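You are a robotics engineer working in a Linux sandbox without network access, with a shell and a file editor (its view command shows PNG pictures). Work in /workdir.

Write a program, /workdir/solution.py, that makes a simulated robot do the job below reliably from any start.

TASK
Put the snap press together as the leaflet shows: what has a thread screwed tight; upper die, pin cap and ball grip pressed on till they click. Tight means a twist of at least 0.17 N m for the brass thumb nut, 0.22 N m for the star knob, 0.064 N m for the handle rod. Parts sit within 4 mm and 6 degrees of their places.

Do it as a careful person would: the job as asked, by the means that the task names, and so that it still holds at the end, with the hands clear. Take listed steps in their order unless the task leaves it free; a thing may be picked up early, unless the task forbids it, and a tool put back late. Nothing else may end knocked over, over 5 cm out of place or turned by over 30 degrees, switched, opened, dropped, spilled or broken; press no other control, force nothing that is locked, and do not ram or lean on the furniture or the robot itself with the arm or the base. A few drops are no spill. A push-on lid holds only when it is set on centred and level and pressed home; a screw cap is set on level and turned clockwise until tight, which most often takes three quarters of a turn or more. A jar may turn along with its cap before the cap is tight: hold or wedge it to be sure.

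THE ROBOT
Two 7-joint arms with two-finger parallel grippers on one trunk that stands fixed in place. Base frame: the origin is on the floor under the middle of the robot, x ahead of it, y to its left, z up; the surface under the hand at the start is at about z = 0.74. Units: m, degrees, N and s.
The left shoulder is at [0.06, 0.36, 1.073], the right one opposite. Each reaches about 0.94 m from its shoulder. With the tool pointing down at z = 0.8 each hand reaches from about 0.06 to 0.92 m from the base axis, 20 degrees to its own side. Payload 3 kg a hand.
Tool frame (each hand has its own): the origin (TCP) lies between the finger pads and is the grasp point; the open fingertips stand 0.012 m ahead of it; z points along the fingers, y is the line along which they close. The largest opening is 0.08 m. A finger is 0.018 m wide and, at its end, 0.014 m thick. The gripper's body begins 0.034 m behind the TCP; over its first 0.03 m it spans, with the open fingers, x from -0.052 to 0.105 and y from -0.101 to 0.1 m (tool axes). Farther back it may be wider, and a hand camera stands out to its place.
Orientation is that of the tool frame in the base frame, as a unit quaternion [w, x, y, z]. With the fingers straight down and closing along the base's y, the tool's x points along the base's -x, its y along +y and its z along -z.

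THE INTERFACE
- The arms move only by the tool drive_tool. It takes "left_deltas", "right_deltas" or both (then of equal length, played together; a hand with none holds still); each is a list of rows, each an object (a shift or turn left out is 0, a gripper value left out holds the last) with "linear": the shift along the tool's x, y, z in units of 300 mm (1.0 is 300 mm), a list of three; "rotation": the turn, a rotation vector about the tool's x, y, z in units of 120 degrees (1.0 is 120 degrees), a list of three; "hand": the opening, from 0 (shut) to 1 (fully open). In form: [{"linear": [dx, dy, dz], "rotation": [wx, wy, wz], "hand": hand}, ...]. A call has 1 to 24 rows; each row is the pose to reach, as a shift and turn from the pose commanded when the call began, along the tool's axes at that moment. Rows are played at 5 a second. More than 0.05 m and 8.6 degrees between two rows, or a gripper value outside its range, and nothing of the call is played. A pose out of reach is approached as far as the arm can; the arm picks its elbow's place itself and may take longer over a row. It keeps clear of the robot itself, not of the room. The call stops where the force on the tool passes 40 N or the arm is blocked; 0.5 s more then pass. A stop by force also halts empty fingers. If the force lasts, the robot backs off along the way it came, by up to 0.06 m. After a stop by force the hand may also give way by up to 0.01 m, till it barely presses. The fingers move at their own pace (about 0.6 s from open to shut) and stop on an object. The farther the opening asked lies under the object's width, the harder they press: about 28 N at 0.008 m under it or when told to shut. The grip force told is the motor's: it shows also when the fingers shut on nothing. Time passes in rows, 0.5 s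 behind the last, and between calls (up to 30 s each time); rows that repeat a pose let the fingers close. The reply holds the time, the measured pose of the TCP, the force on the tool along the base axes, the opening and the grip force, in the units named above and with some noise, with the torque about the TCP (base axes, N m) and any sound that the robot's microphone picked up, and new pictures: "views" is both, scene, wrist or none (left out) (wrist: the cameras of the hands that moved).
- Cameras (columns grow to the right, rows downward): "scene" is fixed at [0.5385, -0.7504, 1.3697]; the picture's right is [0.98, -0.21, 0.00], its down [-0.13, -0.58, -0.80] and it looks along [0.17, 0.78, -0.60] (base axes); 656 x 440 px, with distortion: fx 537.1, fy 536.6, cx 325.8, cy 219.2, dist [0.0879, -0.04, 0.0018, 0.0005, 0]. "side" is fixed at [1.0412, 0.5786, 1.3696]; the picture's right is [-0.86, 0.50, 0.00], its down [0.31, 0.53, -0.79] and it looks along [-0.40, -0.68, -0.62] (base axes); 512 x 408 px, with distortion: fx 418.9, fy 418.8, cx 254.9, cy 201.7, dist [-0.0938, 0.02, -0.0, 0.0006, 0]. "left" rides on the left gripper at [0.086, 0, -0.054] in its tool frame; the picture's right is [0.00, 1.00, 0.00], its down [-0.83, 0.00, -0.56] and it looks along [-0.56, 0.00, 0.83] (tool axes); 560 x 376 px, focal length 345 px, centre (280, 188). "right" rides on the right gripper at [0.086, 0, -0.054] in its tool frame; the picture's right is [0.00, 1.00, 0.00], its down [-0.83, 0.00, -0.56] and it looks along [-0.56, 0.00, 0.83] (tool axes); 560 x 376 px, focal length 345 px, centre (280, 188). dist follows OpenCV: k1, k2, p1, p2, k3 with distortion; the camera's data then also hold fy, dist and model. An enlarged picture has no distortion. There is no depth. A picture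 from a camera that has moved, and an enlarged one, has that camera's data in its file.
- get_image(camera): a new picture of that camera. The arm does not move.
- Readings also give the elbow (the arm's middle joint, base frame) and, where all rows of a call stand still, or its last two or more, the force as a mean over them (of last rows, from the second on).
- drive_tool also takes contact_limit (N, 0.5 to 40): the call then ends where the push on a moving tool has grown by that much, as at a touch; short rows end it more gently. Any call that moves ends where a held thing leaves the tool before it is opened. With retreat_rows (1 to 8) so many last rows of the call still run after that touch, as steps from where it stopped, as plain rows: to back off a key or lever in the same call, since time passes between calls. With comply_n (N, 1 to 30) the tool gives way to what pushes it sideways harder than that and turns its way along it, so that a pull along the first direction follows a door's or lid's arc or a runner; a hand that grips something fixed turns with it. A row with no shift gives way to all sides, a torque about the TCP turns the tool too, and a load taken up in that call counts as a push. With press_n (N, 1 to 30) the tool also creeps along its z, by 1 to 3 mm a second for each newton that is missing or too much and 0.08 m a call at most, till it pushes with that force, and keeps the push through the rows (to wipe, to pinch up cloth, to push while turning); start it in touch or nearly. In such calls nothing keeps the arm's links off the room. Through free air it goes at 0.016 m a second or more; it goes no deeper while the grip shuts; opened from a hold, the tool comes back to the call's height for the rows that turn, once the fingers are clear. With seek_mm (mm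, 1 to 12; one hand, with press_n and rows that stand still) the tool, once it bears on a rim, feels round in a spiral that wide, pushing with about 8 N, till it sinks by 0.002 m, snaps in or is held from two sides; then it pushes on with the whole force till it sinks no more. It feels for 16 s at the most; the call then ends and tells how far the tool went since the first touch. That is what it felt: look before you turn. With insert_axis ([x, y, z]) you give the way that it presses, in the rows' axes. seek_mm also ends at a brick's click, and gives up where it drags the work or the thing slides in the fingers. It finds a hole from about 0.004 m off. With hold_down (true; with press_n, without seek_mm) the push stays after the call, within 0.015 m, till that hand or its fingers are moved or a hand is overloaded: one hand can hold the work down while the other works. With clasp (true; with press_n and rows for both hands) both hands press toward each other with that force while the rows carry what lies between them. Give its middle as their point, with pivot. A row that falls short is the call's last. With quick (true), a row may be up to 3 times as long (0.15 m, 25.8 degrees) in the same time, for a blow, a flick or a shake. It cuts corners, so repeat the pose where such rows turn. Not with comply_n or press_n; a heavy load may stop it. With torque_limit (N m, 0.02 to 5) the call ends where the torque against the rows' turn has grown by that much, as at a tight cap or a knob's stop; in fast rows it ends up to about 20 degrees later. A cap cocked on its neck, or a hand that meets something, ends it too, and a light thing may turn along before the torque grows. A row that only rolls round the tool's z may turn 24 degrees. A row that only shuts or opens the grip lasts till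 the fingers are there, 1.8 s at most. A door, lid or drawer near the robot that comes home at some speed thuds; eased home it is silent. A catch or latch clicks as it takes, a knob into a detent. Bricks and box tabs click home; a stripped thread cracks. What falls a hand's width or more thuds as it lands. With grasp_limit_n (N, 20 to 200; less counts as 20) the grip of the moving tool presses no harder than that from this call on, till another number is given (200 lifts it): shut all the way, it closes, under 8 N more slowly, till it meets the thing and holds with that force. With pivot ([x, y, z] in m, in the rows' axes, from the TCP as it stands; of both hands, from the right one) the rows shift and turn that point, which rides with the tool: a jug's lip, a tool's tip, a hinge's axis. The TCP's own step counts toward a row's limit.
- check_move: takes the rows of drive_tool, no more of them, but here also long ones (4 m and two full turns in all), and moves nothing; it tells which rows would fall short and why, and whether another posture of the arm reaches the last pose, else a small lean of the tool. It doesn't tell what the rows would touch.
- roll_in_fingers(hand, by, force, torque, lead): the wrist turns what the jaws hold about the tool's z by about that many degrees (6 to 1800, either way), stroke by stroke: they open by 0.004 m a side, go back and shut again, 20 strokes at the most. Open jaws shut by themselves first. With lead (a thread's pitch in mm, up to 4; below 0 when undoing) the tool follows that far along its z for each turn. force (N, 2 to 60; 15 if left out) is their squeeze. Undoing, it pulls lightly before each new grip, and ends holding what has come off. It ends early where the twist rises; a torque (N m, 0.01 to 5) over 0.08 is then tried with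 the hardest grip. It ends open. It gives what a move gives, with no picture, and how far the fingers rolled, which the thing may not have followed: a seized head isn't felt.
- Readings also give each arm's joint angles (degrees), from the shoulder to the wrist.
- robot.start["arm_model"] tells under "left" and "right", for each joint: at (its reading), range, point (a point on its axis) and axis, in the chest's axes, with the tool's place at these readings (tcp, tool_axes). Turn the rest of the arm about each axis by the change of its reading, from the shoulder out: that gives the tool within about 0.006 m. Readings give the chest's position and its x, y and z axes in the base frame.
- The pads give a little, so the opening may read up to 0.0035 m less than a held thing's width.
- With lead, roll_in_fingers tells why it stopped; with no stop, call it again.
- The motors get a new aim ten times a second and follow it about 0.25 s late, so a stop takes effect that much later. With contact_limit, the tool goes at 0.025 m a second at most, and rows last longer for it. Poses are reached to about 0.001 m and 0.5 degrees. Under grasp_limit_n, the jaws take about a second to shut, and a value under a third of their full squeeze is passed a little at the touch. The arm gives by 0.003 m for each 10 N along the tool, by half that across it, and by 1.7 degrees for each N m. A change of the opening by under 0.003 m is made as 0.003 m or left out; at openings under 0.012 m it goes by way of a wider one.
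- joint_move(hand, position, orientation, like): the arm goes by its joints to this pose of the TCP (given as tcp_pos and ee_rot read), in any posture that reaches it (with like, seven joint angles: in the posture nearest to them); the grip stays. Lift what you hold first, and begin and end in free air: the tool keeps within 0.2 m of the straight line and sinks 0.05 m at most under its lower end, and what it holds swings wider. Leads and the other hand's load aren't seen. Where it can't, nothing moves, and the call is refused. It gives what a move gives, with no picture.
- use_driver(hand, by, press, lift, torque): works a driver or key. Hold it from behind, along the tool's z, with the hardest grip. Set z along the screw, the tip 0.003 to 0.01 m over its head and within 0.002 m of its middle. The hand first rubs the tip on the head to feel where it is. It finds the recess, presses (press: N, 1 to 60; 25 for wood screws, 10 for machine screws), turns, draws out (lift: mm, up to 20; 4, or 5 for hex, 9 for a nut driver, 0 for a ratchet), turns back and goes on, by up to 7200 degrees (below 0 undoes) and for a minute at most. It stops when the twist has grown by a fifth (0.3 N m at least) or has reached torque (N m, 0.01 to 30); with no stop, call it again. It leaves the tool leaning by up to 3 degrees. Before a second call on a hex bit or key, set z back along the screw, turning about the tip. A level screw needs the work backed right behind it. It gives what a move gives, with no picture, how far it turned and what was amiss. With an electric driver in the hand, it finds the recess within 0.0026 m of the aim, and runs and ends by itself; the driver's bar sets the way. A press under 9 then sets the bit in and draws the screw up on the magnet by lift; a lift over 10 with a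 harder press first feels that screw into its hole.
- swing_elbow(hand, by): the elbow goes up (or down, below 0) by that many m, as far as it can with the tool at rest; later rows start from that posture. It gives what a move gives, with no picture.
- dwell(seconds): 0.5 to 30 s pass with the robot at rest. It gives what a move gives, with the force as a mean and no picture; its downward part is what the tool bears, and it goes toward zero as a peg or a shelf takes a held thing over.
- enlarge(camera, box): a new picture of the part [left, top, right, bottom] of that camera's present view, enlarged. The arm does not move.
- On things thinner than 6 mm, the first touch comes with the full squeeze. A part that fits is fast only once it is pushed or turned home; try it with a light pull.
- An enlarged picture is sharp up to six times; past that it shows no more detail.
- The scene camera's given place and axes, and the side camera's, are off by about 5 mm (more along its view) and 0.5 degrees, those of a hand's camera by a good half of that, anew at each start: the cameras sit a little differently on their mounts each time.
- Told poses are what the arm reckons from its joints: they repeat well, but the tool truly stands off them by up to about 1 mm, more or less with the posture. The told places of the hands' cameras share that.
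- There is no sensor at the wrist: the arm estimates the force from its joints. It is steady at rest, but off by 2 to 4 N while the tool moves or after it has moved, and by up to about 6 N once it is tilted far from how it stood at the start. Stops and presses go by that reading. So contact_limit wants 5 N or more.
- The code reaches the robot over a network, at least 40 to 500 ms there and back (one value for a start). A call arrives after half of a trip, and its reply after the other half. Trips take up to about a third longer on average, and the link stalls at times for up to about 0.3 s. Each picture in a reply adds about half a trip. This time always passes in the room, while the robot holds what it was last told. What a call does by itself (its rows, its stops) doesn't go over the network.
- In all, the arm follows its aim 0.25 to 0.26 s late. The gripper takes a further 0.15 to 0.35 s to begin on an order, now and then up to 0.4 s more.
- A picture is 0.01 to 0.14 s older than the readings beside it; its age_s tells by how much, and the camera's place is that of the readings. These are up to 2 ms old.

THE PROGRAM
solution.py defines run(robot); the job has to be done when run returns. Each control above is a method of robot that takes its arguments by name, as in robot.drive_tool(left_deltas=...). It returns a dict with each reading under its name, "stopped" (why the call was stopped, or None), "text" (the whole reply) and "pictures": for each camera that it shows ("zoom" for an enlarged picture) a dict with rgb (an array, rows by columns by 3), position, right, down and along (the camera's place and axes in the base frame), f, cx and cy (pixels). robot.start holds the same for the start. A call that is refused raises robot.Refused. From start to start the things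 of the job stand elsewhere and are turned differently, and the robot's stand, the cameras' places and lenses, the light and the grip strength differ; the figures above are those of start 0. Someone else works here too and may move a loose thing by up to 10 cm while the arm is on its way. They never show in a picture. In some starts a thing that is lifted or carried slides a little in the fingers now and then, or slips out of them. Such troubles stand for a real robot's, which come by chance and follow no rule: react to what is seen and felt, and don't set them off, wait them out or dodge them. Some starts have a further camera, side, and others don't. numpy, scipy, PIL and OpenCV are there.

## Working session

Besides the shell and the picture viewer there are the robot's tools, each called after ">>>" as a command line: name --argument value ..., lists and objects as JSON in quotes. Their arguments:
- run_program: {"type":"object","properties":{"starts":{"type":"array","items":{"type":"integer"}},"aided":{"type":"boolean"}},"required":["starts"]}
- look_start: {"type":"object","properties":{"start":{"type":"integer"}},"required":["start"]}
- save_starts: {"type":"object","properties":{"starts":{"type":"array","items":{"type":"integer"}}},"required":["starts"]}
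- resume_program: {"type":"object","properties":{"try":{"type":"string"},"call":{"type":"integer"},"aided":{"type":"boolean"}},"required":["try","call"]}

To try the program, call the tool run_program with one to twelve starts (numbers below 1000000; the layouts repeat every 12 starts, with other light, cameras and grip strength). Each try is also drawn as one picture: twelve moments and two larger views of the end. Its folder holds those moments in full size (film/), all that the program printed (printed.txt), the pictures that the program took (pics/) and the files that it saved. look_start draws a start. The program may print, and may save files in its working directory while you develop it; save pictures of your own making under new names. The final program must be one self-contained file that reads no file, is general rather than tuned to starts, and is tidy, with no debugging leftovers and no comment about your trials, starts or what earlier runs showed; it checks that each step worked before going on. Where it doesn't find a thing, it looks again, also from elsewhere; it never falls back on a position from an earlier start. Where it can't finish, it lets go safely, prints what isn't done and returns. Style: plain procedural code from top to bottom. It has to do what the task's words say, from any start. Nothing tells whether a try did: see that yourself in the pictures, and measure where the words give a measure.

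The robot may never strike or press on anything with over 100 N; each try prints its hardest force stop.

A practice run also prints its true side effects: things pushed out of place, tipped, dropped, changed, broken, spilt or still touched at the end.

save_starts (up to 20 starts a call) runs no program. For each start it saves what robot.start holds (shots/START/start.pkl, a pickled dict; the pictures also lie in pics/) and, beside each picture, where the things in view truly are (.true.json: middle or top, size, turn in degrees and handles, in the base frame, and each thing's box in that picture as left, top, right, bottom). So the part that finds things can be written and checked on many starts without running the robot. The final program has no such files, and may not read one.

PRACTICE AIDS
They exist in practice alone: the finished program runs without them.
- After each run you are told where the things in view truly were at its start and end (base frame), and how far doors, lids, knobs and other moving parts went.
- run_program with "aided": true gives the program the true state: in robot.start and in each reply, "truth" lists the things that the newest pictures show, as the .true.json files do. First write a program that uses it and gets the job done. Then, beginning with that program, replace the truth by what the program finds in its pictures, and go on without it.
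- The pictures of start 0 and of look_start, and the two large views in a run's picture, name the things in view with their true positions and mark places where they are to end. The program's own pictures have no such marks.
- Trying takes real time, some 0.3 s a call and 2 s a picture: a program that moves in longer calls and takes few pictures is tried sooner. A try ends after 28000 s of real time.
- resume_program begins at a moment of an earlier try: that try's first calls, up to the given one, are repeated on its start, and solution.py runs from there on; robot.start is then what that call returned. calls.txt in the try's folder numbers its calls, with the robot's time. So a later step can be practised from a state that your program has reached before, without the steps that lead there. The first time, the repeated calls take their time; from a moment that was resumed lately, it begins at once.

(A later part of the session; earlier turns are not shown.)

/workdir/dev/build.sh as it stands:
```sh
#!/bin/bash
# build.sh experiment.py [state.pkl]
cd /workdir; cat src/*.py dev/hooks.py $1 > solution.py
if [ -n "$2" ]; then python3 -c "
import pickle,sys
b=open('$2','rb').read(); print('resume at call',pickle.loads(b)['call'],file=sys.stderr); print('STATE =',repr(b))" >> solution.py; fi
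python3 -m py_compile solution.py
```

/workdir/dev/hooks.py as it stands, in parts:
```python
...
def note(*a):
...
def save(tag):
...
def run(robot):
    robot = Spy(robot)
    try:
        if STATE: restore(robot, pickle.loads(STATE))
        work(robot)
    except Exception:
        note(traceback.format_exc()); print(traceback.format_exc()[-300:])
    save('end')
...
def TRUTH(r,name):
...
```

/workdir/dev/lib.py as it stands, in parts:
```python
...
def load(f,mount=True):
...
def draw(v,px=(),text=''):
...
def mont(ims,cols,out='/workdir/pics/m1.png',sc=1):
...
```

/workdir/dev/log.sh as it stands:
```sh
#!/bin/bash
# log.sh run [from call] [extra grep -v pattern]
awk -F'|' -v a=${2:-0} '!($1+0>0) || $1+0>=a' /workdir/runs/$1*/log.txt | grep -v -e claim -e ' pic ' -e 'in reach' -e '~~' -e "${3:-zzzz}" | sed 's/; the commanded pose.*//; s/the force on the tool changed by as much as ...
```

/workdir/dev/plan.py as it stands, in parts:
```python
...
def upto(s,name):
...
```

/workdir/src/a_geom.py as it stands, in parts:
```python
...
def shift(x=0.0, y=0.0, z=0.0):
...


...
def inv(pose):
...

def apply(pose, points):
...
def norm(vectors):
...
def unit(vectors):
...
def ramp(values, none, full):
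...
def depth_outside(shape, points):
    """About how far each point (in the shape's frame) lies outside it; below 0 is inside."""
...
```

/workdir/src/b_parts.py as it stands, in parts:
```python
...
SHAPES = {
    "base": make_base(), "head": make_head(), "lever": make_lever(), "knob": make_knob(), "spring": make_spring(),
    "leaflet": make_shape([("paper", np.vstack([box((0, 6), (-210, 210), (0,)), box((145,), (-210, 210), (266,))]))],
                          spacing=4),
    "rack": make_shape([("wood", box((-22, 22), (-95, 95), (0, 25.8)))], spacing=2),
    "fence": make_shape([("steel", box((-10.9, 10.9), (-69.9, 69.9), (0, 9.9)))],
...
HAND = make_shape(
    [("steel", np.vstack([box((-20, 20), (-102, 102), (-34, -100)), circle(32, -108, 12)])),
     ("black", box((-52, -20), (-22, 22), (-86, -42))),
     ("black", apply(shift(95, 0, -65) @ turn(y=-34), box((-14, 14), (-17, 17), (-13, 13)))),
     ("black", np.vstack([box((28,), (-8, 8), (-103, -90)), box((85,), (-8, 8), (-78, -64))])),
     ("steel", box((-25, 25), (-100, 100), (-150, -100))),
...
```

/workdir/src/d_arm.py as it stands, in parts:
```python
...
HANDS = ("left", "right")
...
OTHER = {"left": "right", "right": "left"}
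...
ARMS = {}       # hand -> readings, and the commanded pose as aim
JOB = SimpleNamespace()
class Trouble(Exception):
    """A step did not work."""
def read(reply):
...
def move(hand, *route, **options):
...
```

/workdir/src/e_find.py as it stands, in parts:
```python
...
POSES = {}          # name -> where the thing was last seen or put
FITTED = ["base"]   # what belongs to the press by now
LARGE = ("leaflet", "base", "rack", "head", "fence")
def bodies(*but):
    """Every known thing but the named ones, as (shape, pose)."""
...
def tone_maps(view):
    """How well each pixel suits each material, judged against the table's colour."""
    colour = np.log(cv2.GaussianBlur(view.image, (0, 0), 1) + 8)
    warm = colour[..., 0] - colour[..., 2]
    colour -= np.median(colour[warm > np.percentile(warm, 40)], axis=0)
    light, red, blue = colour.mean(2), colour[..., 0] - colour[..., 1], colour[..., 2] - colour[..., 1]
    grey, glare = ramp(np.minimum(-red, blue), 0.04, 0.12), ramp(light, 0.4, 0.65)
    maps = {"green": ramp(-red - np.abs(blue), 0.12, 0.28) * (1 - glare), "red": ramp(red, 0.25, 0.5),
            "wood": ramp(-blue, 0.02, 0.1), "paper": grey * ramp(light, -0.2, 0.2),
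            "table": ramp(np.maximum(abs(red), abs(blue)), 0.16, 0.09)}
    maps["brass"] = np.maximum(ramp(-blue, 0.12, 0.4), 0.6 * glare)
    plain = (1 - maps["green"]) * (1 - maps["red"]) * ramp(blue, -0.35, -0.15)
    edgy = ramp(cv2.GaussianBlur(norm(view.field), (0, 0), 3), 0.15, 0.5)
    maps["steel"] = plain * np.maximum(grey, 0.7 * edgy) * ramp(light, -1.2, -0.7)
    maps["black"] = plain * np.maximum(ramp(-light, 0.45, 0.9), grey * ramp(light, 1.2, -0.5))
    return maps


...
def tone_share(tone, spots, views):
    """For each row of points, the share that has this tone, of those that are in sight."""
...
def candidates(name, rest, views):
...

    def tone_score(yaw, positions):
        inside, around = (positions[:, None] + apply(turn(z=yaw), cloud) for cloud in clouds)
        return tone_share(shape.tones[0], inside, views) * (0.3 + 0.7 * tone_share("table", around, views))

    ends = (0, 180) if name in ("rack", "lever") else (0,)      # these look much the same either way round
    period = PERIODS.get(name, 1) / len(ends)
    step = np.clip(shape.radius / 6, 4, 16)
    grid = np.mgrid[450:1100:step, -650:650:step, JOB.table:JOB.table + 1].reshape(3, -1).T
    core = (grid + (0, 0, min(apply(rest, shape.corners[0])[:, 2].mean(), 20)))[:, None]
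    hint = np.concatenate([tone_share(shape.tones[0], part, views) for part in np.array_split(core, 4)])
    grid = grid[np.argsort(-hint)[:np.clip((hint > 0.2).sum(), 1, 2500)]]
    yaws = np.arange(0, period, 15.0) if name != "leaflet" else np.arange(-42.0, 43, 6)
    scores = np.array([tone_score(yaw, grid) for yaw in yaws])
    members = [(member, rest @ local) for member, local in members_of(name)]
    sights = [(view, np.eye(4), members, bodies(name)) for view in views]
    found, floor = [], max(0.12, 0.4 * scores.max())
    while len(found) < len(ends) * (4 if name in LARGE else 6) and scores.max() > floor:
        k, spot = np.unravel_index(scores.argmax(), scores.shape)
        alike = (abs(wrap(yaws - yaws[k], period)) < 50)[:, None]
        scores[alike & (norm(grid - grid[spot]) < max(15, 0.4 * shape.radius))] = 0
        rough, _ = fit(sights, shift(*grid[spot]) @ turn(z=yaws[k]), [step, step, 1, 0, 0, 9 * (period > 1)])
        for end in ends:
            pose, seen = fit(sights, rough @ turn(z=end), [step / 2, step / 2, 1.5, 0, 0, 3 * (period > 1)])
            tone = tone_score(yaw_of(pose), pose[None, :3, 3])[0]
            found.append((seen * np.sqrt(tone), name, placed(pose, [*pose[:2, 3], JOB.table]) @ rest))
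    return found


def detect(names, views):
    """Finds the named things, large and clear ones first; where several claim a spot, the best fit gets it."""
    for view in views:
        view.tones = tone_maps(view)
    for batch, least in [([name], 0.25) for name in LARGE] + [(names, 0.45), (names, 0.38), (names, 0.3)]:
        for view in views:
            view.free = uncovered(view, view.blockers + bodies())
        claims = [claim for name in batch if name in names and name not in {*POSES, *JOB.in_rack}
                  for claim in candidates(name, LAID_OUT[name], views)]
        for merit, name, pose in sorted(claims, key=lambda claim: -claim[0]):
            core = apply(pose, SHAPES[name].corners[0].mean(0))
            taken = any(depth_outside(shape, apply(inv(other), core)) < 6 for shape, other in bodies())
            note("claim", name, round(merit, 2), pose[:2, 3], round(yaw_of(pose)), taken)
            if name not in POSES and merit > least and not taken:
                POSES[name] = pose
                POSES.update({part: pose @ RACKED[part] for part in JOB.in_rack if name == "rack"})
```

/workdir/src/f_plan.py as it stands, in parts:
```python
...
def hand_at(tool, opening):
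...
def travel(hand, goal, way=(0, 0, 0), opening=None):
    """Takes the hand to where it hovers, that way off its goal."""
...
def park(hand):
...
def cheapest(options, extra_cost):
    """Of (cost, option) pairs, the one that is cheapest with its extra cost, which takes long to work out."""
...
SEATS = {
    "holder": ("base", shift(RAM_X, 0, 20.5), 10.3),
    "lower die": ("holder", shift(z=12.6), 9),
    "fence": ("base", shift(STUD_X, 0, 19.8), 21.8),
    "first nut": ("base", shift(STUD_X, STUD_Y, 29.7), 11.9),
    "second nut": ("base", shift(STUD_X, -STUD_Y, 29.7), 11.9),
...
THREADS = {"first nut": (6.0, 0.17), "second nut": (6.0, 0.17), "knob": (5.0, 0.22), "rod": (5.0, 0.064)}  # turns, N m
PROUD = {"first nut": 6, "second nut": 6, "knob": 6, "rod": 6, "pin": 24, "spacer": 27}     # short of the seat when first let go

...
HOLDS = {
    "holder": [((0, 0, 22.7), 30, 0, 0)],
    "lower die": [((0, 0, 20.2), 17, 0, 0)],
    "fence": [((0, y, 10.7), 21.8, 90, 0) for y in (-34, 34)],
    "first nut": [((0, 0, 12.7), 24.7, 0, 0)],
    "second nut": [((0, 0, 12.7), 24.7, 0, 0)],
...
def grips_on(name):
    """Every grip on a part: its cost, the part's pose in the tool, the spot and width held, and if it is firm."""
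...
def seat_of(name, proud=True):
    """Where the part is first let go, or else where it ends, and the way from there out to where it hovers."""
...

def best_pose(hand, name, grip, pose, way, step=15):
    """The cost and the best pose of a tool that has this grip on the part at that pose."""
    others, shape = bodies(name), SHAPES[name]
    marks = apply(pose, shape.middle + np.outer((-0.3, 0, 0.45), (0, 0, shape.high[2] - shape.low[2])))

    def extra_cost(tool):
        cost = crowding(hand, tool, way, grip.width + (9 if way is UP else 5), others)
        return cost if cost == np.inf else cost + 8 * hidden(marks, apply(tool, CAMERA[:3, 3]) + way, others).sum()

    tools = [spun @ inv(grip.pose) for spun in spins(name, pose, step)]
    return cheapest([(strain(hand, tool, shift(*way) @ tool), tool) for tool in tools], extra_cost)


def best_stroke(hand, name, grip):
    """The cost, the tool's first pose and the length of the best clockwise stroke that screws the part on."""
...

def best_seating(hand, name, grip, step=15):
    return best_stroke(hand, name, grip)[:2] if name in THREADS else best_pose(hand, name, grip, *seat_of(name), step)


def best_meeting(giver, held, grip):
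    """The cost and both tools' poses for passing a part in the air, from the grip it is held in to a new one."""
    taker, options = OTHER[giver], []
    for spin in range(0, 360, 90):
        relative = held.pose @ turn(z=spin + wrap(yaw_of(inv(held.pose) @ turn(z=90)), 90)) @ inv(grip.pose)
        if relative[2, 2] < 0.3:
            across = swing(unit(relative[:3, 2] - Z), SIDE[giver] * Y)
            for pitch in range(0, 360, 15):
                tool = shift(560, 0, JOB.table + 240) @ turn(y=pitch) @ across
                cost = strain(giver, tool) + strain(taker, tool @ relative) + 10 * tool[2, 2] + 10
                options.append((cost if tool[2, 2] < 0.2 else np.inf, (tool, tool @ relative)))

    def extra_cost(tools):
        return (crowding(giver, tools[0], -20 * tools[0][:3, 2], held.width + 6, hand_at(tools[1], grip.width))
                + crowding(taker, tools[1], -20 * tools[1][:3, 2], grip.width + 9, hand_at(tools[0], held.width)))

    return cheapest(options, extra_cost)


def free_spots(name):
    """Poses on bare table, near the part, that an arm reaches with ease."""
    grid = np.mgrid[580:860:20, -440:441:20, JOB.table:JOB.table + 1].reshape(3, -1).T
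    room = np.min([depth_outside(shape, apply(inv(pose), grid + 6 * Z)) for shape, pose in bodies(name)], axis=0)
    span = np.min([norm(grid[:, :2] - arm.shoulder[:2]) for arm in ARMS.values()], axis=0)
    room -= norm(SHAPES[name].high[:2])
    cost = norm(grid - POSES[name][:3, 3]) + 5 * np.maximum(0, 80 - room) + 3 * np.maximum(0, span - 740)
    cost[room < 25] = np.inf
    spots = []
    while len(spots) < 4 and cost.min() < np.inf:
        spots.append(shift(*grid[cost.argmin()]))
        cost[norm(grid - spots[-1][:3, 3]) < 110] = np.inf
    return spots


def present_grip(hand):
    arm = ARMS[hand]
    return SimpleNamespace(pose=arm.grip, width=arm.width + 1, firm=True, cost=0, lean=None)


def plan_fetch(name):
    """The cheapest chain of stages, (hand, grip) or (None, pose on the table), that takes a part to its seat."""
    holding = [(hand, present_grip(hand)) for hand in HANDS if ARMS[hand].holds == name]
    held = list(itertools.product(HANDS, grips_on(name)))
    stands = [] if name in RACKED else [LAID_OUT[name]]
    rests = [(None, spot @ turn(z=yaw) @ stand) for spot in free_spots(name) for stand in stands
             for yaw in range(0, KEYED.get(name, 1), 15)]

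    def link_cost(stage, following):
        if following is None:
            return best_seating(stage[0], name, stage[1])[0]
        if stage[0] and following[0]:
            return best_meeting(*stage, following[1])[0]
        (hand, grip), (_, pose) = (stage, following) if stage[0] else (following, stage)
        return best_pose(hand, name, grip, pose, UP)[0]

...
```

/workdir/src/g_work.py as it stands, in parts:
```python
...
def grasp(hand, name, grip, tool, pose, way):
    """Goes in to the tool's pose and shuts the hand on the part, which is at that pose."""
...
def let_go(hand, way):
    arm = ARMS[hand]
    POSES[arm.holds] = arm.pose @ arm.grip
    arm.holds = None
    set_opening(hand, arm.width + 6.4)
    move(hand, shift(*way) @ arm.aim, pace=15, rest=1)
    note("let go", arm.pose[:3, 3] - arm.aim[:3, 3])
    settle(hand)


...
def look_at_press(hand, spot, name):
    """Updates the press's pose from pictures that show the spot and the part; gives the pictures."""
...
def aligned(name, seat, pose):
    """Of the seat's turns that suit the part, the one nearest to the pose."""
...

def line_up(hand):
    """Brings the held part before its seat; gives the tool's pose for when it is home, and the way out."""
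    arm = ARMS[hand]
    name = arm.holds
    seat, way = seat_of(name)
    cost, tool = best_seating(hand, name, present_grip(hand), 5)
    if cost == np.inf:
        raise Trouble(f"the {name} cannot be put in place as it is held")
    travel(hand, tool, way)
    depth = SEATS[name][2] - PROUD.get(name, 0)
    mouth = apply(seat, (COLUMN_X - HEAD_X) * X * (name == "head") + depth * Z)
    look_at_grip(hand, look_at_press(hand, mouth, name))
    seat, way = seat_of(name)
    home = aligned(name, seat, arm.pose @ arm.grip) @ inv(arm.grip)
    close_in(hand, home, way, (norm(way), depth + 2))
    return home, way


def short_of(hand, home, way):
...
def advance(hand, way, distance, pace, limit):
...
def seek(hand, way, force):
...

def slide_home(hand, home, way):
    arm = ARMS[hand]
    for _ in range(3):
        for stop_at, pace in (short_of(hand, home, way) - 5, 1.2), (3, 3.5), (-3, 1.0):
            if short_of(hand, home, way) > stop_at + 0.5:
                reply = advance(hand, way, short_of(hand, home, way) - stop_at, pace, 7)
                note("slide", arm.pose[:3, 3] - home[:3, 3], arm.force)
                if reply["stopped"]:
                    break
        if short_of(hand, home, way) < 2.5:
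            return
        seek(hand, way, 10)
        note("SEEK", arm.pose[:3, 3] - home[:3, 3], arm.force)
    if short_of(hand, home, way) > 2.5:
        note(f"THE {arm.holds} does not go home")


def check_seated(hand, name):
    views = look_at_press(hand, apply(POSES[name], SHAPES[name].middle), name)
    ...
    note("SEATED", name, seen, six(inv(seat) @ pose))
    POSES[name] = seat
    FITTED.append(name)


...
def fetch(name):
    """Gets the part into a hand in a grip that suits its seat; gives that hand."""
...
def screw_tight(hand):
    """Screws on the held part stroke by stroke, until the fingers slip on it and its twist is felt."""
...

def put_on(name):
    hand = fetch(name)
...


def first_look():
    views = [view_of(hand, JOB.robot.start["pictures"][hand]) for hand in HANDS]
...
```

```bash
cd /workdir && python3 - <<'E'
p='/workdir/src/f_plan.py'; s=open(p).read()
a=s.index('def free_spots'); b=s.index('def present_grip')
s=s[:a]+'''def free_spots(name):
    """Poses on bare table: some near the part that one arm reaches with ease, and some that both arms reach."""
    grid = np.mgrid[570:860:20, -440:441:20, JOB.table:JOB.table + 1].reshape(3, -1).T
    space = np.min([depth_outside(shape, apply(inv(pose), grid + 6 * Z)) for shape, pose in bodies(name)], axis=0)
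    space -= norm(SHAPES[name].high[:2])
    nearer, farther = np.sort([norm(grid[:, :2] - arm.shoulder[:2]) for arm in ARMS.values()], axis=0)
    cost = np.where(space < 25, np.inf, norm(grid - POSES[name][:3, 3]) + 8 * np.maximum(0, 80 - space))
    spots = []
    for span in nearer, farther, nearer, farther:
        spots.append(shift(*grid[(cost + 5 * np.maximum(0, span - 740)).argmin()]))
        cost[norm(grid - spots[-1][:3, 3]) < 90] += 1000
    return spots


'''+s[b:]
open(p,'w').write(s)
E
cat dev/det.py; cat > /tmp/t.py <<'E'
exec(open('/workdir/dev/lib.py').read())
ims=[]
for r in ('021_start102','021_start103','021_start97'):
    v=load('runs/%s/p006.view'%r); t=tone_maps(v)
    ims+=[draw(v),(np.dstack([t['table'],t['wood'],t['wood']])[::-1,::-1]*255).astype(np.uint8),(np.dstack([norm(v.field)]*3)[::-1,::-1]*255).astype(np.uint8)]
mont(ims,3,sc=.8)
E
python3 /tmp/t.py
```

```text
exec(open('/workdir/dev/lib.py').read())
LOG=[]
def note(*a): LOG.append(a)
ims=[]
for d in sys.argv[1:]:
    s=int(d.split('start')[1]); POSES.clear(); JOB.table=740.; JOB.in_rack=list(RACKED); LOG.clear()
    vs=[load(f,False) for f in (sorted(glob.glob(d+'/o*.view')) or sorted(glob.glob(d+'/p*.view'))[:4])]
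    t=time.time()
    for h in HANDS: calibrate(h,vs)
    detect(['base'],vs); match_cameras(vs); POSES.clear(); detect(list(SHAPES),vs); print(d,'t=%.1f'%(time.time()-t),'missing',set(SHAPES)-set(POSES))
    out=''
    for n,P in POSES.items():
        c=[T for m,T in truth(s) if n.endswith(m)]
        L=[l for l in LOG if l[1]==n]; mine=[l[2] for l in L if norm(l[3]-P[:2,3])<1e-6]
        same=lambda l:l[1][-3:]==n[-3:] and norm(l[3]-P[:2,3])<8 and abs(wrap(l[4]-yaw_of(P),PERIODS.get(n,1)))<15
        riv=max([(l[2],l[1]) for l in LOG if not same(l) and not(l[1][-3:]==n[-3:]=='nut') and (l[1]==n or norm(l[3]-P[:2,3])<12)],default=(0,''))
        e=min([norm(T[:2,3]-P[:2,3]) for T in c],default=0); ey=wrap(yaw_of(P)-yaw_of(c[0]),PERIODS.get(n,1)) if c else 0
        out+='%s %s/%.2f%s%s; '%(n,mine[0] if mine else '',riv[0],riv[1][:4],' ERR %.1f %.0f'%(e,ey) if e>3.5 or abs(ey)>4 else '')
    print(out)
    for v in vs: ims.append(draw(v,np.vstack([outline(v,*b,most=300)[1] for b in bodies()]*2)))
mont(ims[-12:],4,sc=.9)
```

View /workdir/pics/m1.png

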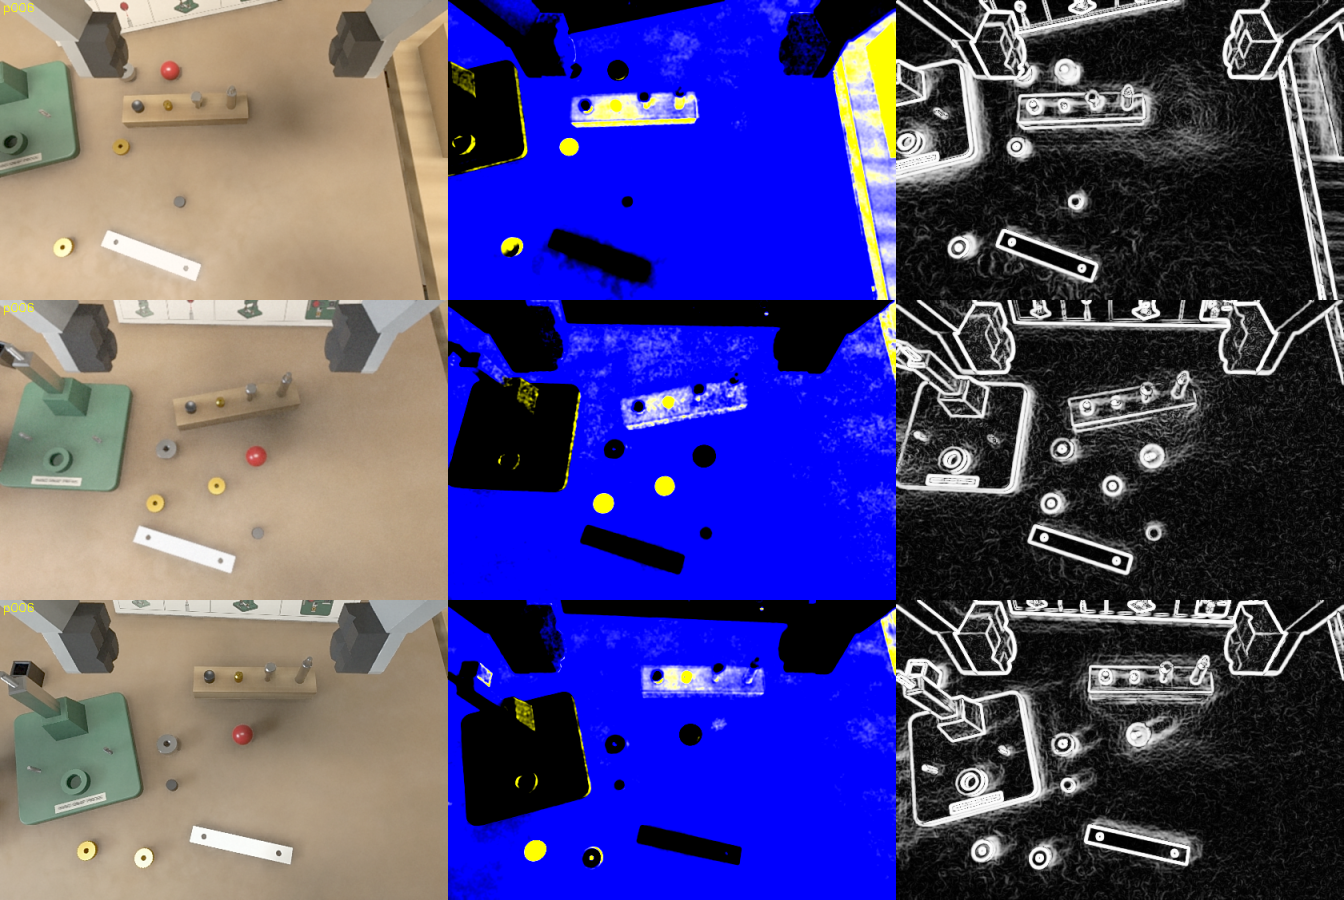

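```bash
cd /workdir && python3 - <<'E'
p='/workdir/src/e_find.py'; s=open(p).read()
s=s.replace('''"table": ramp(np.maximum(abs(red), abs(blue)), 0.16, 0.09)}''','''"table": ramp(np.maximum(abs(red), abs(blue - 0.03) + 0.03), 0.16, 0.09)}''')
s=s.replace('-650:650:step','-520:560:step')
s=s.replace('max(0.12, 0.4 * scores.max())','max(0.1, 0.3 * scores.max())').replace('max(15, 0.4 * shape.radius)','max(15, 0.5 * shape.radius)')
s=s.replace('(0.3 + 0.7 * tone_share("table", around, views))','(0.2 + 0.8 * tone_share("table", around, views))')
s=s.replace('seen * np.sqrt(tone)','seen * tone ** (0.2 if name == "rack" else 0.5)')
s=s.replace('[([name], 0.25) for name in LARGE]','[([name], 0.45 if name == "rack" else 0.25) for name in LARGE]')
open(p,'w').write(s)
E
sed -i "s/\[:4\])\]/[:6])]/; s/out+='%s %s\/%.2f%s%s; '%/out+='' if mine and mine[0]>0.55 and mine[0]>riv[0]+0.15 and e<3.5 and abs(ey)<4 or not mine and e<3.5 else '%s %s\/%.2f%s%s; '%/; s/ey=wrap(yaw_of(P)/ey=wrap(yaw_of(P@inv(LAID_OUT[n]))/" dev/det.py; export OMP_NUM_THREADS=1; (python3 dev/det.py runs/021_* & python3 dev/det.py runs/012_start{13,26,39,54,69}; wait)
```

```text
runs/012_start13 t=19.4 missing set()
leaflet 0.46/0.38leaf; head 0.52/0.17head; lever 0.58/0.50leve; first nut 0.55/0.00; second nut 0.53/0.00; spacer 0.52/0.26cap; ball 0.47/0.00; ram 0.46/0.30coll; spring 0.41/0.31spri; 
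runs/012_start26 t=18.9 missing set()
leaflet 0.47/0.41leaf; lever 0.59/0.54leve; ram 0.52/0.31spri; spring 0.51/0.31spri; 
runs/012_start39 t=20.1 missing set()
leaflet 0.31/0.25leaf; head 0.51/0.19head; collar 0.72/0.40hold ERR 3.9 0; lever 0.56/0.50leve; ram 0.55/0.32coll; holder 0.51/0.40hold; spring 0.46/0.33cap ERR 3.6 0; 
runs/012_start54 t=19.4 missing set()
leaflet 0.39/0.32leaf; rack 0.5/0.45rack; head 0.48/0.16head; lever 0.57/0.50leve; cap 0.53/0.26cap; holder 0.5/0.36hold; spacer 0.49/0.26cap; ball 0.46/0.00; spring 0.46/0.29spri; 
runs/012_start69 t=20.3 missing set()
leaflet 0.47/0.29leaf; rack 0.53/0.41rack; spacer 0.55/0.26cap; ball 0.54/0.00; cap 0.51/0.26cap; spring 0.48/0.33spri; lever 0.6/0.49leve; 
runs/021_start102 t=29.7 missing {'lever'}
leaflet 0.49/0.41leaf; head 0.46/0.16head; spacer 0.55/0.28cap; holder 0.51/0.38coll; spring 0.47/0.29spri; 
runs/021_start103 t=29.0 missing set()
leaflet 0.44/0.26leaf; rack 0.53/0.37rack; head 0.52/0.17head; knob 0.64/0.42knob ERR 1.0 4; lever 0.59/0.51leve; holder 0.57/0.50hold; spring 0.55/0.38spri; spacer 0.54/0.22knob; ram 0.54/0.38spri; ball 0.54/0.00; cap 0.53/0.28cap; 
runs/021_start96 t=27.3 missing set()
leaflet 0.52/0.29leaf; head 0.52/0.20head; lever 0.63/0.56leve; spacer 0.55/0.24knob; spring 0.5/0.33spri; 
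runs/021_start97 t=27.1 missing set()
leaflet 0.46/0.33leaf; lever 0.66/0.57leve; ram 0.55/0.31coll; spring 0.54/0.32coll; 
```

```bash
cd /workdir && python3 - <<'E'
p='/workdir/src/e_find.py'; s=open(p).read()
s=s.replace('0.45 if name == "rack" else 0.25','0.38 if name == "rack" else 0.25')
open(p,'w').write(s)
p='/workdir/src/f_plan.py'; s=open(p).read()
s=s.replace('def best_pose(hand, name, grip, pose, way, step=15):','def best_pose(hand, name, grip, pose, way, step=15, avoid=()):')
s=s.replace('others, shape = bodies(name), SHAPES[name]','others, shape = bodies(name) + list(avoid), SHAPES[name]')
open(p,'w').write(s)
p='/workdir/src/g_work.py'; s=open(p).read()
s=s.replace('''    POSES[arm.holds] = arm.pose @ arm.grip
    arm.holds = None
''','''    if arm.holds not in FITTED:
        POSES[arm.holds] = arm.pose @ arm.grip
    arm.holds = None
''')
s=s.replace('''def line_up(hand):''','''def take_hold(hand, name, avoid=()):
    """Grips a part that sits in the press by its head, keeping clear of the bodies to avoid."""
    pose, way = POSES[name], 35 * POSES[name][:3, 2]
    options = [(grip.cost, grip) for grip in grips_on(name) if grip.firm and grip.spot == HOLDS[name][0][0]]
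    _, grip = cheapest(options, lambda option: best_pose(hand, name, option, pose, way, avoid=avoid)[0])
    if grip is None:
        raise Trouble(f"the {name} cannot be held in its place")
    tool = best_pose(hand, name, grip, pose, way, avoid=avoid)[1]
    note("hold", name, grip.lean, tool[:3, 2], tool[:3, 0])
    travel(hand, tool, way, opening=grip.width + 9)
    look_at_press(hand, apply(pose, grip.spot), name)
    grasp(hand, name, grip, POSES[name] @ inv(pose) @ tool, POSES[name], way)
    return way


def line_up(hand):''')
s=s.replace('''    travel(hand, tool, way)
    depth =''','''    if name in ("upper die", "cap"):
        take_hold(OTHER[hand], SEATS[name][0], [(HAND, shift(*(rise * Z)) @ tool @ shift(z=12)) for rise in (-15, 15, 60)])
    note("seating", name, tool[:3, 2], tool[:3, 0])
    travel(hand, tool, way)
    depth =''')
s=s.replace('''    POSES[name] = seat
    FITTED.append(name)''','''    POSES[name] = seat
    if name not in FITTED:
        FITTED.append(name)''')
a=s.index('def put_on'); b=s.index('def first_look')
s=s[:a]+'''def press_home(hand, home, way):
    arm = ARMS[hand]
    advance(hand, way, short_of(hand, home, way) + 3, 1.2, 6)
    note("touch", arm.pose[:3, 3] - home[:3, 3], arm.force)
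    for force in 12, 18, 25:
        reply = seek(hand, way, force)
        note("PRESS", force, arm.pose[:3, 3] - home[:3, 3], arm.force, ARMS[OTHER[hand]].force, TRUTH(reply, arm.holds), [k for k in reply if "left" not in k and "right" not in k])
        if "click" in reply["text"]:
            break
    move(hand, shift(*(unit(way) * 0.25 * force)) @ arm.aim)
    note("eased", arm.pose[:3, 3] - home[:3, 3], arm.force)
    arm.aim = arm.pose


def put_on(name):
    hand = fetch(name)
    home, way = line_up(hand)
    if name in ("upper die", "cap", "ball"):
        press_home(hand, home, way)
    else:
        slide_home(hand, home, way)
    if name in THREADS:
        screw_tight(hand)
    elif name == "upper die":
        let_go(hand, -45 * unit(home[:3, 2] * (1, 1, 0)) - 5 * Z)
    else:
        let_go(hand, unit(way) * np.clip(norm(way), 35, 70))
    if ARMS[OTHER[hand]].holds:
        let_go(OTHER[hand], -35 * unit(way))
    if name == "pin":
        FITTED.append(name)
        hand = "left"
        park("right")
        way = take_hold(hand, name)
        slide_home(hand, shift(*(-unit(way) * PROUD[name])) @ ARMS[hand].aim, way)
        let_go(hand, way)
    check_seated(hand, name)


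'''+s[b:]
s=s.replace('''def slide_home(hand, home, way):
    arm = ARMS[hand]
''','''def slide_home(hand, home, way):
    arm = ARMS[hand]
    beyond = 0 if arm.holds in PROUD.keys() - THREADS - set(FITTED) else -3
''').replace('(3, 3.5), (-3, 1.0)','(3, 3.5), (beyond, 1.0)')
open(p,'w').write(s)
E
cat > /tmp/e.py <<'E'
def work(robot):
    for n in FITTED[1:]: POSES[n]=aligned(n,seat_of(n,False)[0],POSES[n])
    for n in list(SEATS)[11:]:
        put_on(n); save(n)
E
sed -i 's/print(traceback.format_exc()\[-300:\])/print(traceback.format_exc()[-80:])/' dev/hooks.py
dev/build.sh /tmp/e.py runs/021_start97/state_ram.pkl
```

```text
resume at call 423
```

>>> resume_program --try "021_start97" --call 423 --aided true

```text
start 97: the program ran to its end; ended at 984 s after 33 calls; force stops 0; side effects: sp upper die is still touched; picture: runs/022_start97/film.png
truly, at the start (base frame, m): press base middle [0.726, -0.009, 0.818], turned -75.0 degrees; die holder middle [0.74, -0.143, 0.75], turned -101.0 degrees; cupped lower die middle [0.844, -0.205, 0.767], turned -91.0 degrees; cloth fence middle [0.598, -0.25, 0.745], turned -102.0 degrees; square spacer middle [0.858, 0.087, 0.757], turned -91.0 degrees; press head middle [0.64, 0.134, 0.787], turned -88.0 degrees; clamp collar middle [0.915, 0.252, 0.744], turned -119.0 degrees; return spring middle [0.793, 0.192, 0.752], turned -62.0 degrees; press ram middle [0.743, 0.285, 0.78], turned -94.0 degrees; lever block middle [0.628, 0.216, 0.758], turned -66.0 degrees; pivot pin middle [0.843, -0.295, 0.772], turned -91.0 degrees; brass thumb nut middle [0.591, -0.042, 0.747], turned -54.0 degrees; brass thumb nut middle [0.582, -0.12, 0.747], turned -84.0 degrees; star knob middle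 [0.82, 0.3, 0.75], turned -63.0 degrees; brass upper die middle [0.844, -0.25, 0.769], turned -91.0 degrees; pin cap middle [0.68, -0.152, 0.747], turned -69.0 degrees
truly, at the end (base frame, m): press base middle [0.725, -0.008, 0.818], turned -75.0 degrees; die holder middle [0.682, -0.019, 0.771], turned -92.0 degrees; cupped lower die middle [0.682, -0.019, 0.783], turned -51.0 degrees; cloth fence middle [0.713, -0.011, 0.765], turned -76.0 degrees; square spacer middle [0.774, 0.005, 0.822], turned -165.0 degrees; press head middle [0.728, -0.007, 0.887], turned -76.0 degrees; clamp collar middle [0.774, 0.005, 0.879], turned 135.0 degrees; return spring middle [0.682, -0.019, 0.887], turned -33.0 degrees; press ram middle [0.682, -0.018, 0.869], turned 74.0 degrees; lever block middle [0.628, 0.216, 0.758], turned -66.0 degrees; pivot pin middle [0.843, -0.295, 0.772], turned -91.0 degrees; brass thumb nut middle [0.7, 0.039, 0.777], turned 37.0 degrees; brass thumb nut middle [0.726, -0.061, 0.777], turned -55.0 degrees; star knob middle [0.774, 0.005, 0.893], turned -102.0 degrees; brass upper die middle [0.568, -0.011, 0.967], turned 38.0 degrees; pin cap middle [0.68, -0.152, 0.747], turned -69.0 degrees
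 be held in its place")
<run_path>.Trouble: the ram cannot be held in its place
```

```bash
cd /workdir; dev/log.sh 022 0 'close_in\|lifted\|let go\|STATE\|slide ' | cut -c1-250
```

```text
423|0 PLAN upper die 261.88 ([ 844.37 -251.53] (right -7 13 True) (left -21 7 True) (right -7 13 True))
425|934 travel left [ 0.95 -0.73  0.64] (-7.60 -18.70 -4.10 141.90 -1.70 56.80 -10.40)
427|938 travel right [-0.16 -0.01 -0.23] (7.10 59.70 0.20 62.50 5.20 52.20 -39.90)
428|938 take upper die 0.71 [ 843.4  -251.89  755.51    0.     -0.     -0.78] [-0.97 -0.36 -0.49 -0.    0.   -0.  ]
431|943 gripped 11.80 13 [1.  2.5 0.6]
434|950 travel right [ 0.52 -0.12 -0.12] (-17.50 24.80 41.40 129.20 115.40 60.70 -71.50)
436|954 travel left [ 0.79 -0.42  0.27] (13.70 15.00 -0.50 136.50 114.40 77.60 -65.00)
437|954 grip 0.84 [-0.42  0.35  0.77 -0.06 -0.2   0.01]
438|954 meeting 0.43 [ 1.24  1.41  1.3   0.47  0.72 -0.09]
438|954 both 0.65 [ 0.05 -0.06 -0.05  0.16 -0.02 -0.01]
441|960 gripped 5.80 7 [ 6.9  2.5 -1.3]
446|970 travel left [ 0.15 -0.63  0.14] (30.90 11.20 1.40 126.20 98.30 32.70 -154.30)
448|974 travel right [-0.21  0.39  0.4 ] (-14.20 7.20 41.70 132.40 91.30 32.70 25.80)
449|974 grip 0.79 [-0.47  0.27  0.2  -0.11  0.57  0.04]
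450|974 meeting 0.44 [-0.14  1.16  2.5   0.05  0.7  -0.24]
450|974 both 0.63 [ 0.64 -0.08 -0.5  -0.05 -0.44  0.03]
453|979 gripped 11.80 13 [2.9 1.6 1.8]
456|984 Traceback (most recent call last):
  File "solution.py", line 1431, in run
    work(robot)
  File "solution.py", line 1441, in work
    put_on(n); save(n)
  File "solution.py", line 1339, in put_on
    home, way = line_up(hand)
  File "solution.py", line 1211, in line_up
    take_hold(OTHER[hand], SEATS[name][0], [(HAND, shift(*(rise * Z)) @ tool @ shift(z=12)) for rise in (-15, 15, 60)])
  File "solution.py", line 1193, in take_hold
    raise Trouble(f"the {name} cannot be held in its place")
<run_path>.Trouble: the ram cannot be held in its place
```

```bash
cd /workdir && python3 - <<'E'
p='/workdir/src/f_plan.py'; s=open(p).read()
a=s.index('def best_seating'); b=s.index('def best_meeting')
s=s[:a]+'''def best_hold(hand, name):
    """The grip, the tool's pose and the way out for holding a part that sits in the press by its head."""
    pose, way = POSES[name], 35 * POSES[name][:3, 2]
    options = [(grip.cost, grip) for grip in grips_on(name) if grip.firm and grip.spot == HOLDS[name][0][0]]
    _, grip = cheapest(options, lambda option: best_pose(hand, name, option, pose, way)[0])
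    return grip, grip and best_pose(hand, name, grip, pose, way)[1], way


def helpers(name):
    """For each hand that can fit the part, the bodies of the other hand where that has to steady what takes it."""
    if name not in STEADIED:
        return {hand: [] for hand in HANDS}
    holds = {hand: best_hold(OTHER[hand], SEATS[name][0]) for hand in HANDS}
    return {hand: hand_at(tool, grip.width + 9) for hand, (grip, tool, _) in holds.items() if grip}


def best_seating(hand, name, grip, helper, step=15):
    if hand not in helper:
        return np.inf, None
    if name in THREADS:
        return best_stroke(hand, name, grip)[:2]
    return best_pose(hand, name, grip, *seat_of(name), step, helper[hand])


'''+s[b:]
s=s.replace('best_seating(stage[0], name, stage[1])[0]','best_seating(stage[0], name, stage[1], helper)[0]')
s=s.replace('    held = list(itertools.product(HANDS, grips_on(name)))','    held, helper = list(itertools.product(HANDS, grips_on(name))), helpers(name)')
s=s.replace('PROUD = {','STEADIED = ("upper die", "cap")\nPROUD = {')
open(p,'w').write(s)
p='/workdir/src/g_work.py'; s=open(p).read()
a=s.index('def take_hold'); b=s.index('    note("hold"')
s=s[:a]+'''def take_hold(hand, name):
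    """Grips a part that sits in the press by its head; gives the way out."""
    pose, (grip, tool, way) = POSES[name], best_hold(hand, name)
    if grip is None:
        raise Trouble(f"the {name} cannot be held in its place")
'''+s[b:]
a=s.index('    if name in ("upper die", "cap"):\n        take_hold'); b=s.index('    note("seating"')
s=s[:a]+s[b:]
s=s.replace('''    travel(hand, tool, way)
    depth =''','''    travel(hand, tool, way)
    if name in STEADIED:
        take_hold(OTHER[hand], SEATS[name][0])
    depth =''').replace('present_grip(hand), 5)\n    if cost','present_grip(hand), helpers(name), 5)\n    if cost')
open(p,'w').write(s)
E
cat > /tmp/t.py <<'E'
__name__='x'
exec(open('/workdir/dev/plan.py').read())
for s in 1,8,9,6:
  for name in STEADIED:
    upto(s,name); g,T,_=best_hold('left',SEATS[name][0]); o='%d %s L%s %s: '%(s,name,g.lean,T[:3,2]); H=helpers(name)
    for g in grips_on(name):
        if g.firm and (name=='cap' or g.spot[0]):
            c,T=best_seating('right',name,g,H)
            if c<1e9: o+='%d: %.0f az%.0f; '%(g.lean,c+g.cost,np.degrees(np.arctan2(T[1,2],T[0,2])))
    print(o)
E
python3 /tmp/t.py; cat > /tmp/e.py <<'E'
def work(robot):
    for n in SEATS:
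        if n not in FITTED: put_on(n); save(n)
E
dev/build.sh /tmp/e.py runs/022_start97/state_end.pkl; tail -3 runs/022_start97/calls.txt | cut -c1-150
```

```text
1 upper die L0 [-0. -0. -1.]: 0: 75 az15; -7: 64 az-0; -14: 58 az-0; -21: 83 az15; 
1 cap L0 [ 0.26 -0.97 -0.  ]: 0: 20 az105; 7: 26 az111; -7: 26 az98; 14: 32 az115; -14: 31 az91; 21: 38 az116; -21: 37 az85; 30: 45 az113; -30: 44 az76; 40: 53 az117; 50: 61 az122; 58: 67 az127; 
8 upper die L0 [ 0. -0. -1.]: 0: 114 az-3; -7: 67 az12; -14: 89 az-33; 
8 cap L0 [-0.05 -1.   -0.  ]: 0: 20 az87; 7: 26 az94; -7: 26 az80; 14: 31 az99; -14: 31 az73; 21: 37 az105; -21: 37 az67; 30: 45 az103; -30: 44 az57; 40: 53 az99; 50: 61 az104; 58: 67 az109; 
9 upper die L0 [ 0.  0. -1.]: -7: 70 az16; -14: 97 az1; 
9 cap L0 [ 0.02 -1.   -0.  ]: 0: 56 az91; 7: 37 az86; -7: 30 az84; 14: 34 az84; -14: 31 az77; 21: 39 az80; -21: 37 az71; 30: 46 az83; -30: 44 az61; 40: 53 az79; 50: 61 az74; 58: 69 az69; 
6 upper die L0 [ 0.  0. -1.]: 0: 75 az15; -7: 67 az15; -14: 87 az-15; 
6 cap L0 [ 0.26 -0.97 -0.  ]: 7: 59 az99; -7: 51 az98; 14: 34 az95; -14: 31 az91; 21: 39 az94; -21: 37 az85; 30: 46 az89; -30: 44 az76; 40: 54 az93; 50: 62 az88; 58: 68 az83; 
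454 980.2 s drive_tool
455 982.4 s drive_tool
456 983.9 s drive_toolresume at call 456
```

```bash
cd /workdir; ls; ls runs; wc -l src/*.py dev/*; cat /tmp/e.py
```

```text
__pycache__
data0
dev
pics
runs
shots
solution.py
src
start0
tab.py
002_start1
003_start0
004_start0
005_start0
006_start0
007_start0
008_start0
009_start0
010_start0
011_start0
012_start0
012_start13
012_start26
012_start39
012_start54
012_start69
013_start0
014_start0
015_start0
015_start13
016_start0
017_start0
018_start0
019_start0
020_start0
021_start102
021_start103
021_start96
021_start97
022_start97
   177 src/a_geom.py
   115 src/b_parts.py
   158 src/c_fit.py
   140 src/d_arm.py
   137 src/e_find.py
   343 src/f_plan.py
   321 src/g_work.py
    44 dev/base0.py
     7 dev/build.sh
    21 dev/det.py
    48 dev/fing.py
    18 dev/fk.py
    64 dev/hooks.py
    24 dev/lay.py
    28 dev/lib.py
     3 dev/log.sh
     7 dev/meas.pkl
    72 dev/meas.py
    15 dev/mont.py
    28 dev/plan.py
    59 dev/pm.py
    24 dev/rect.py
    17 dev/show.py
    18 dev/stitch.py
  1888 total
def work(robot):
    for n in SEATS:
        if n not in FITTED: put_on(n); save(n)
```

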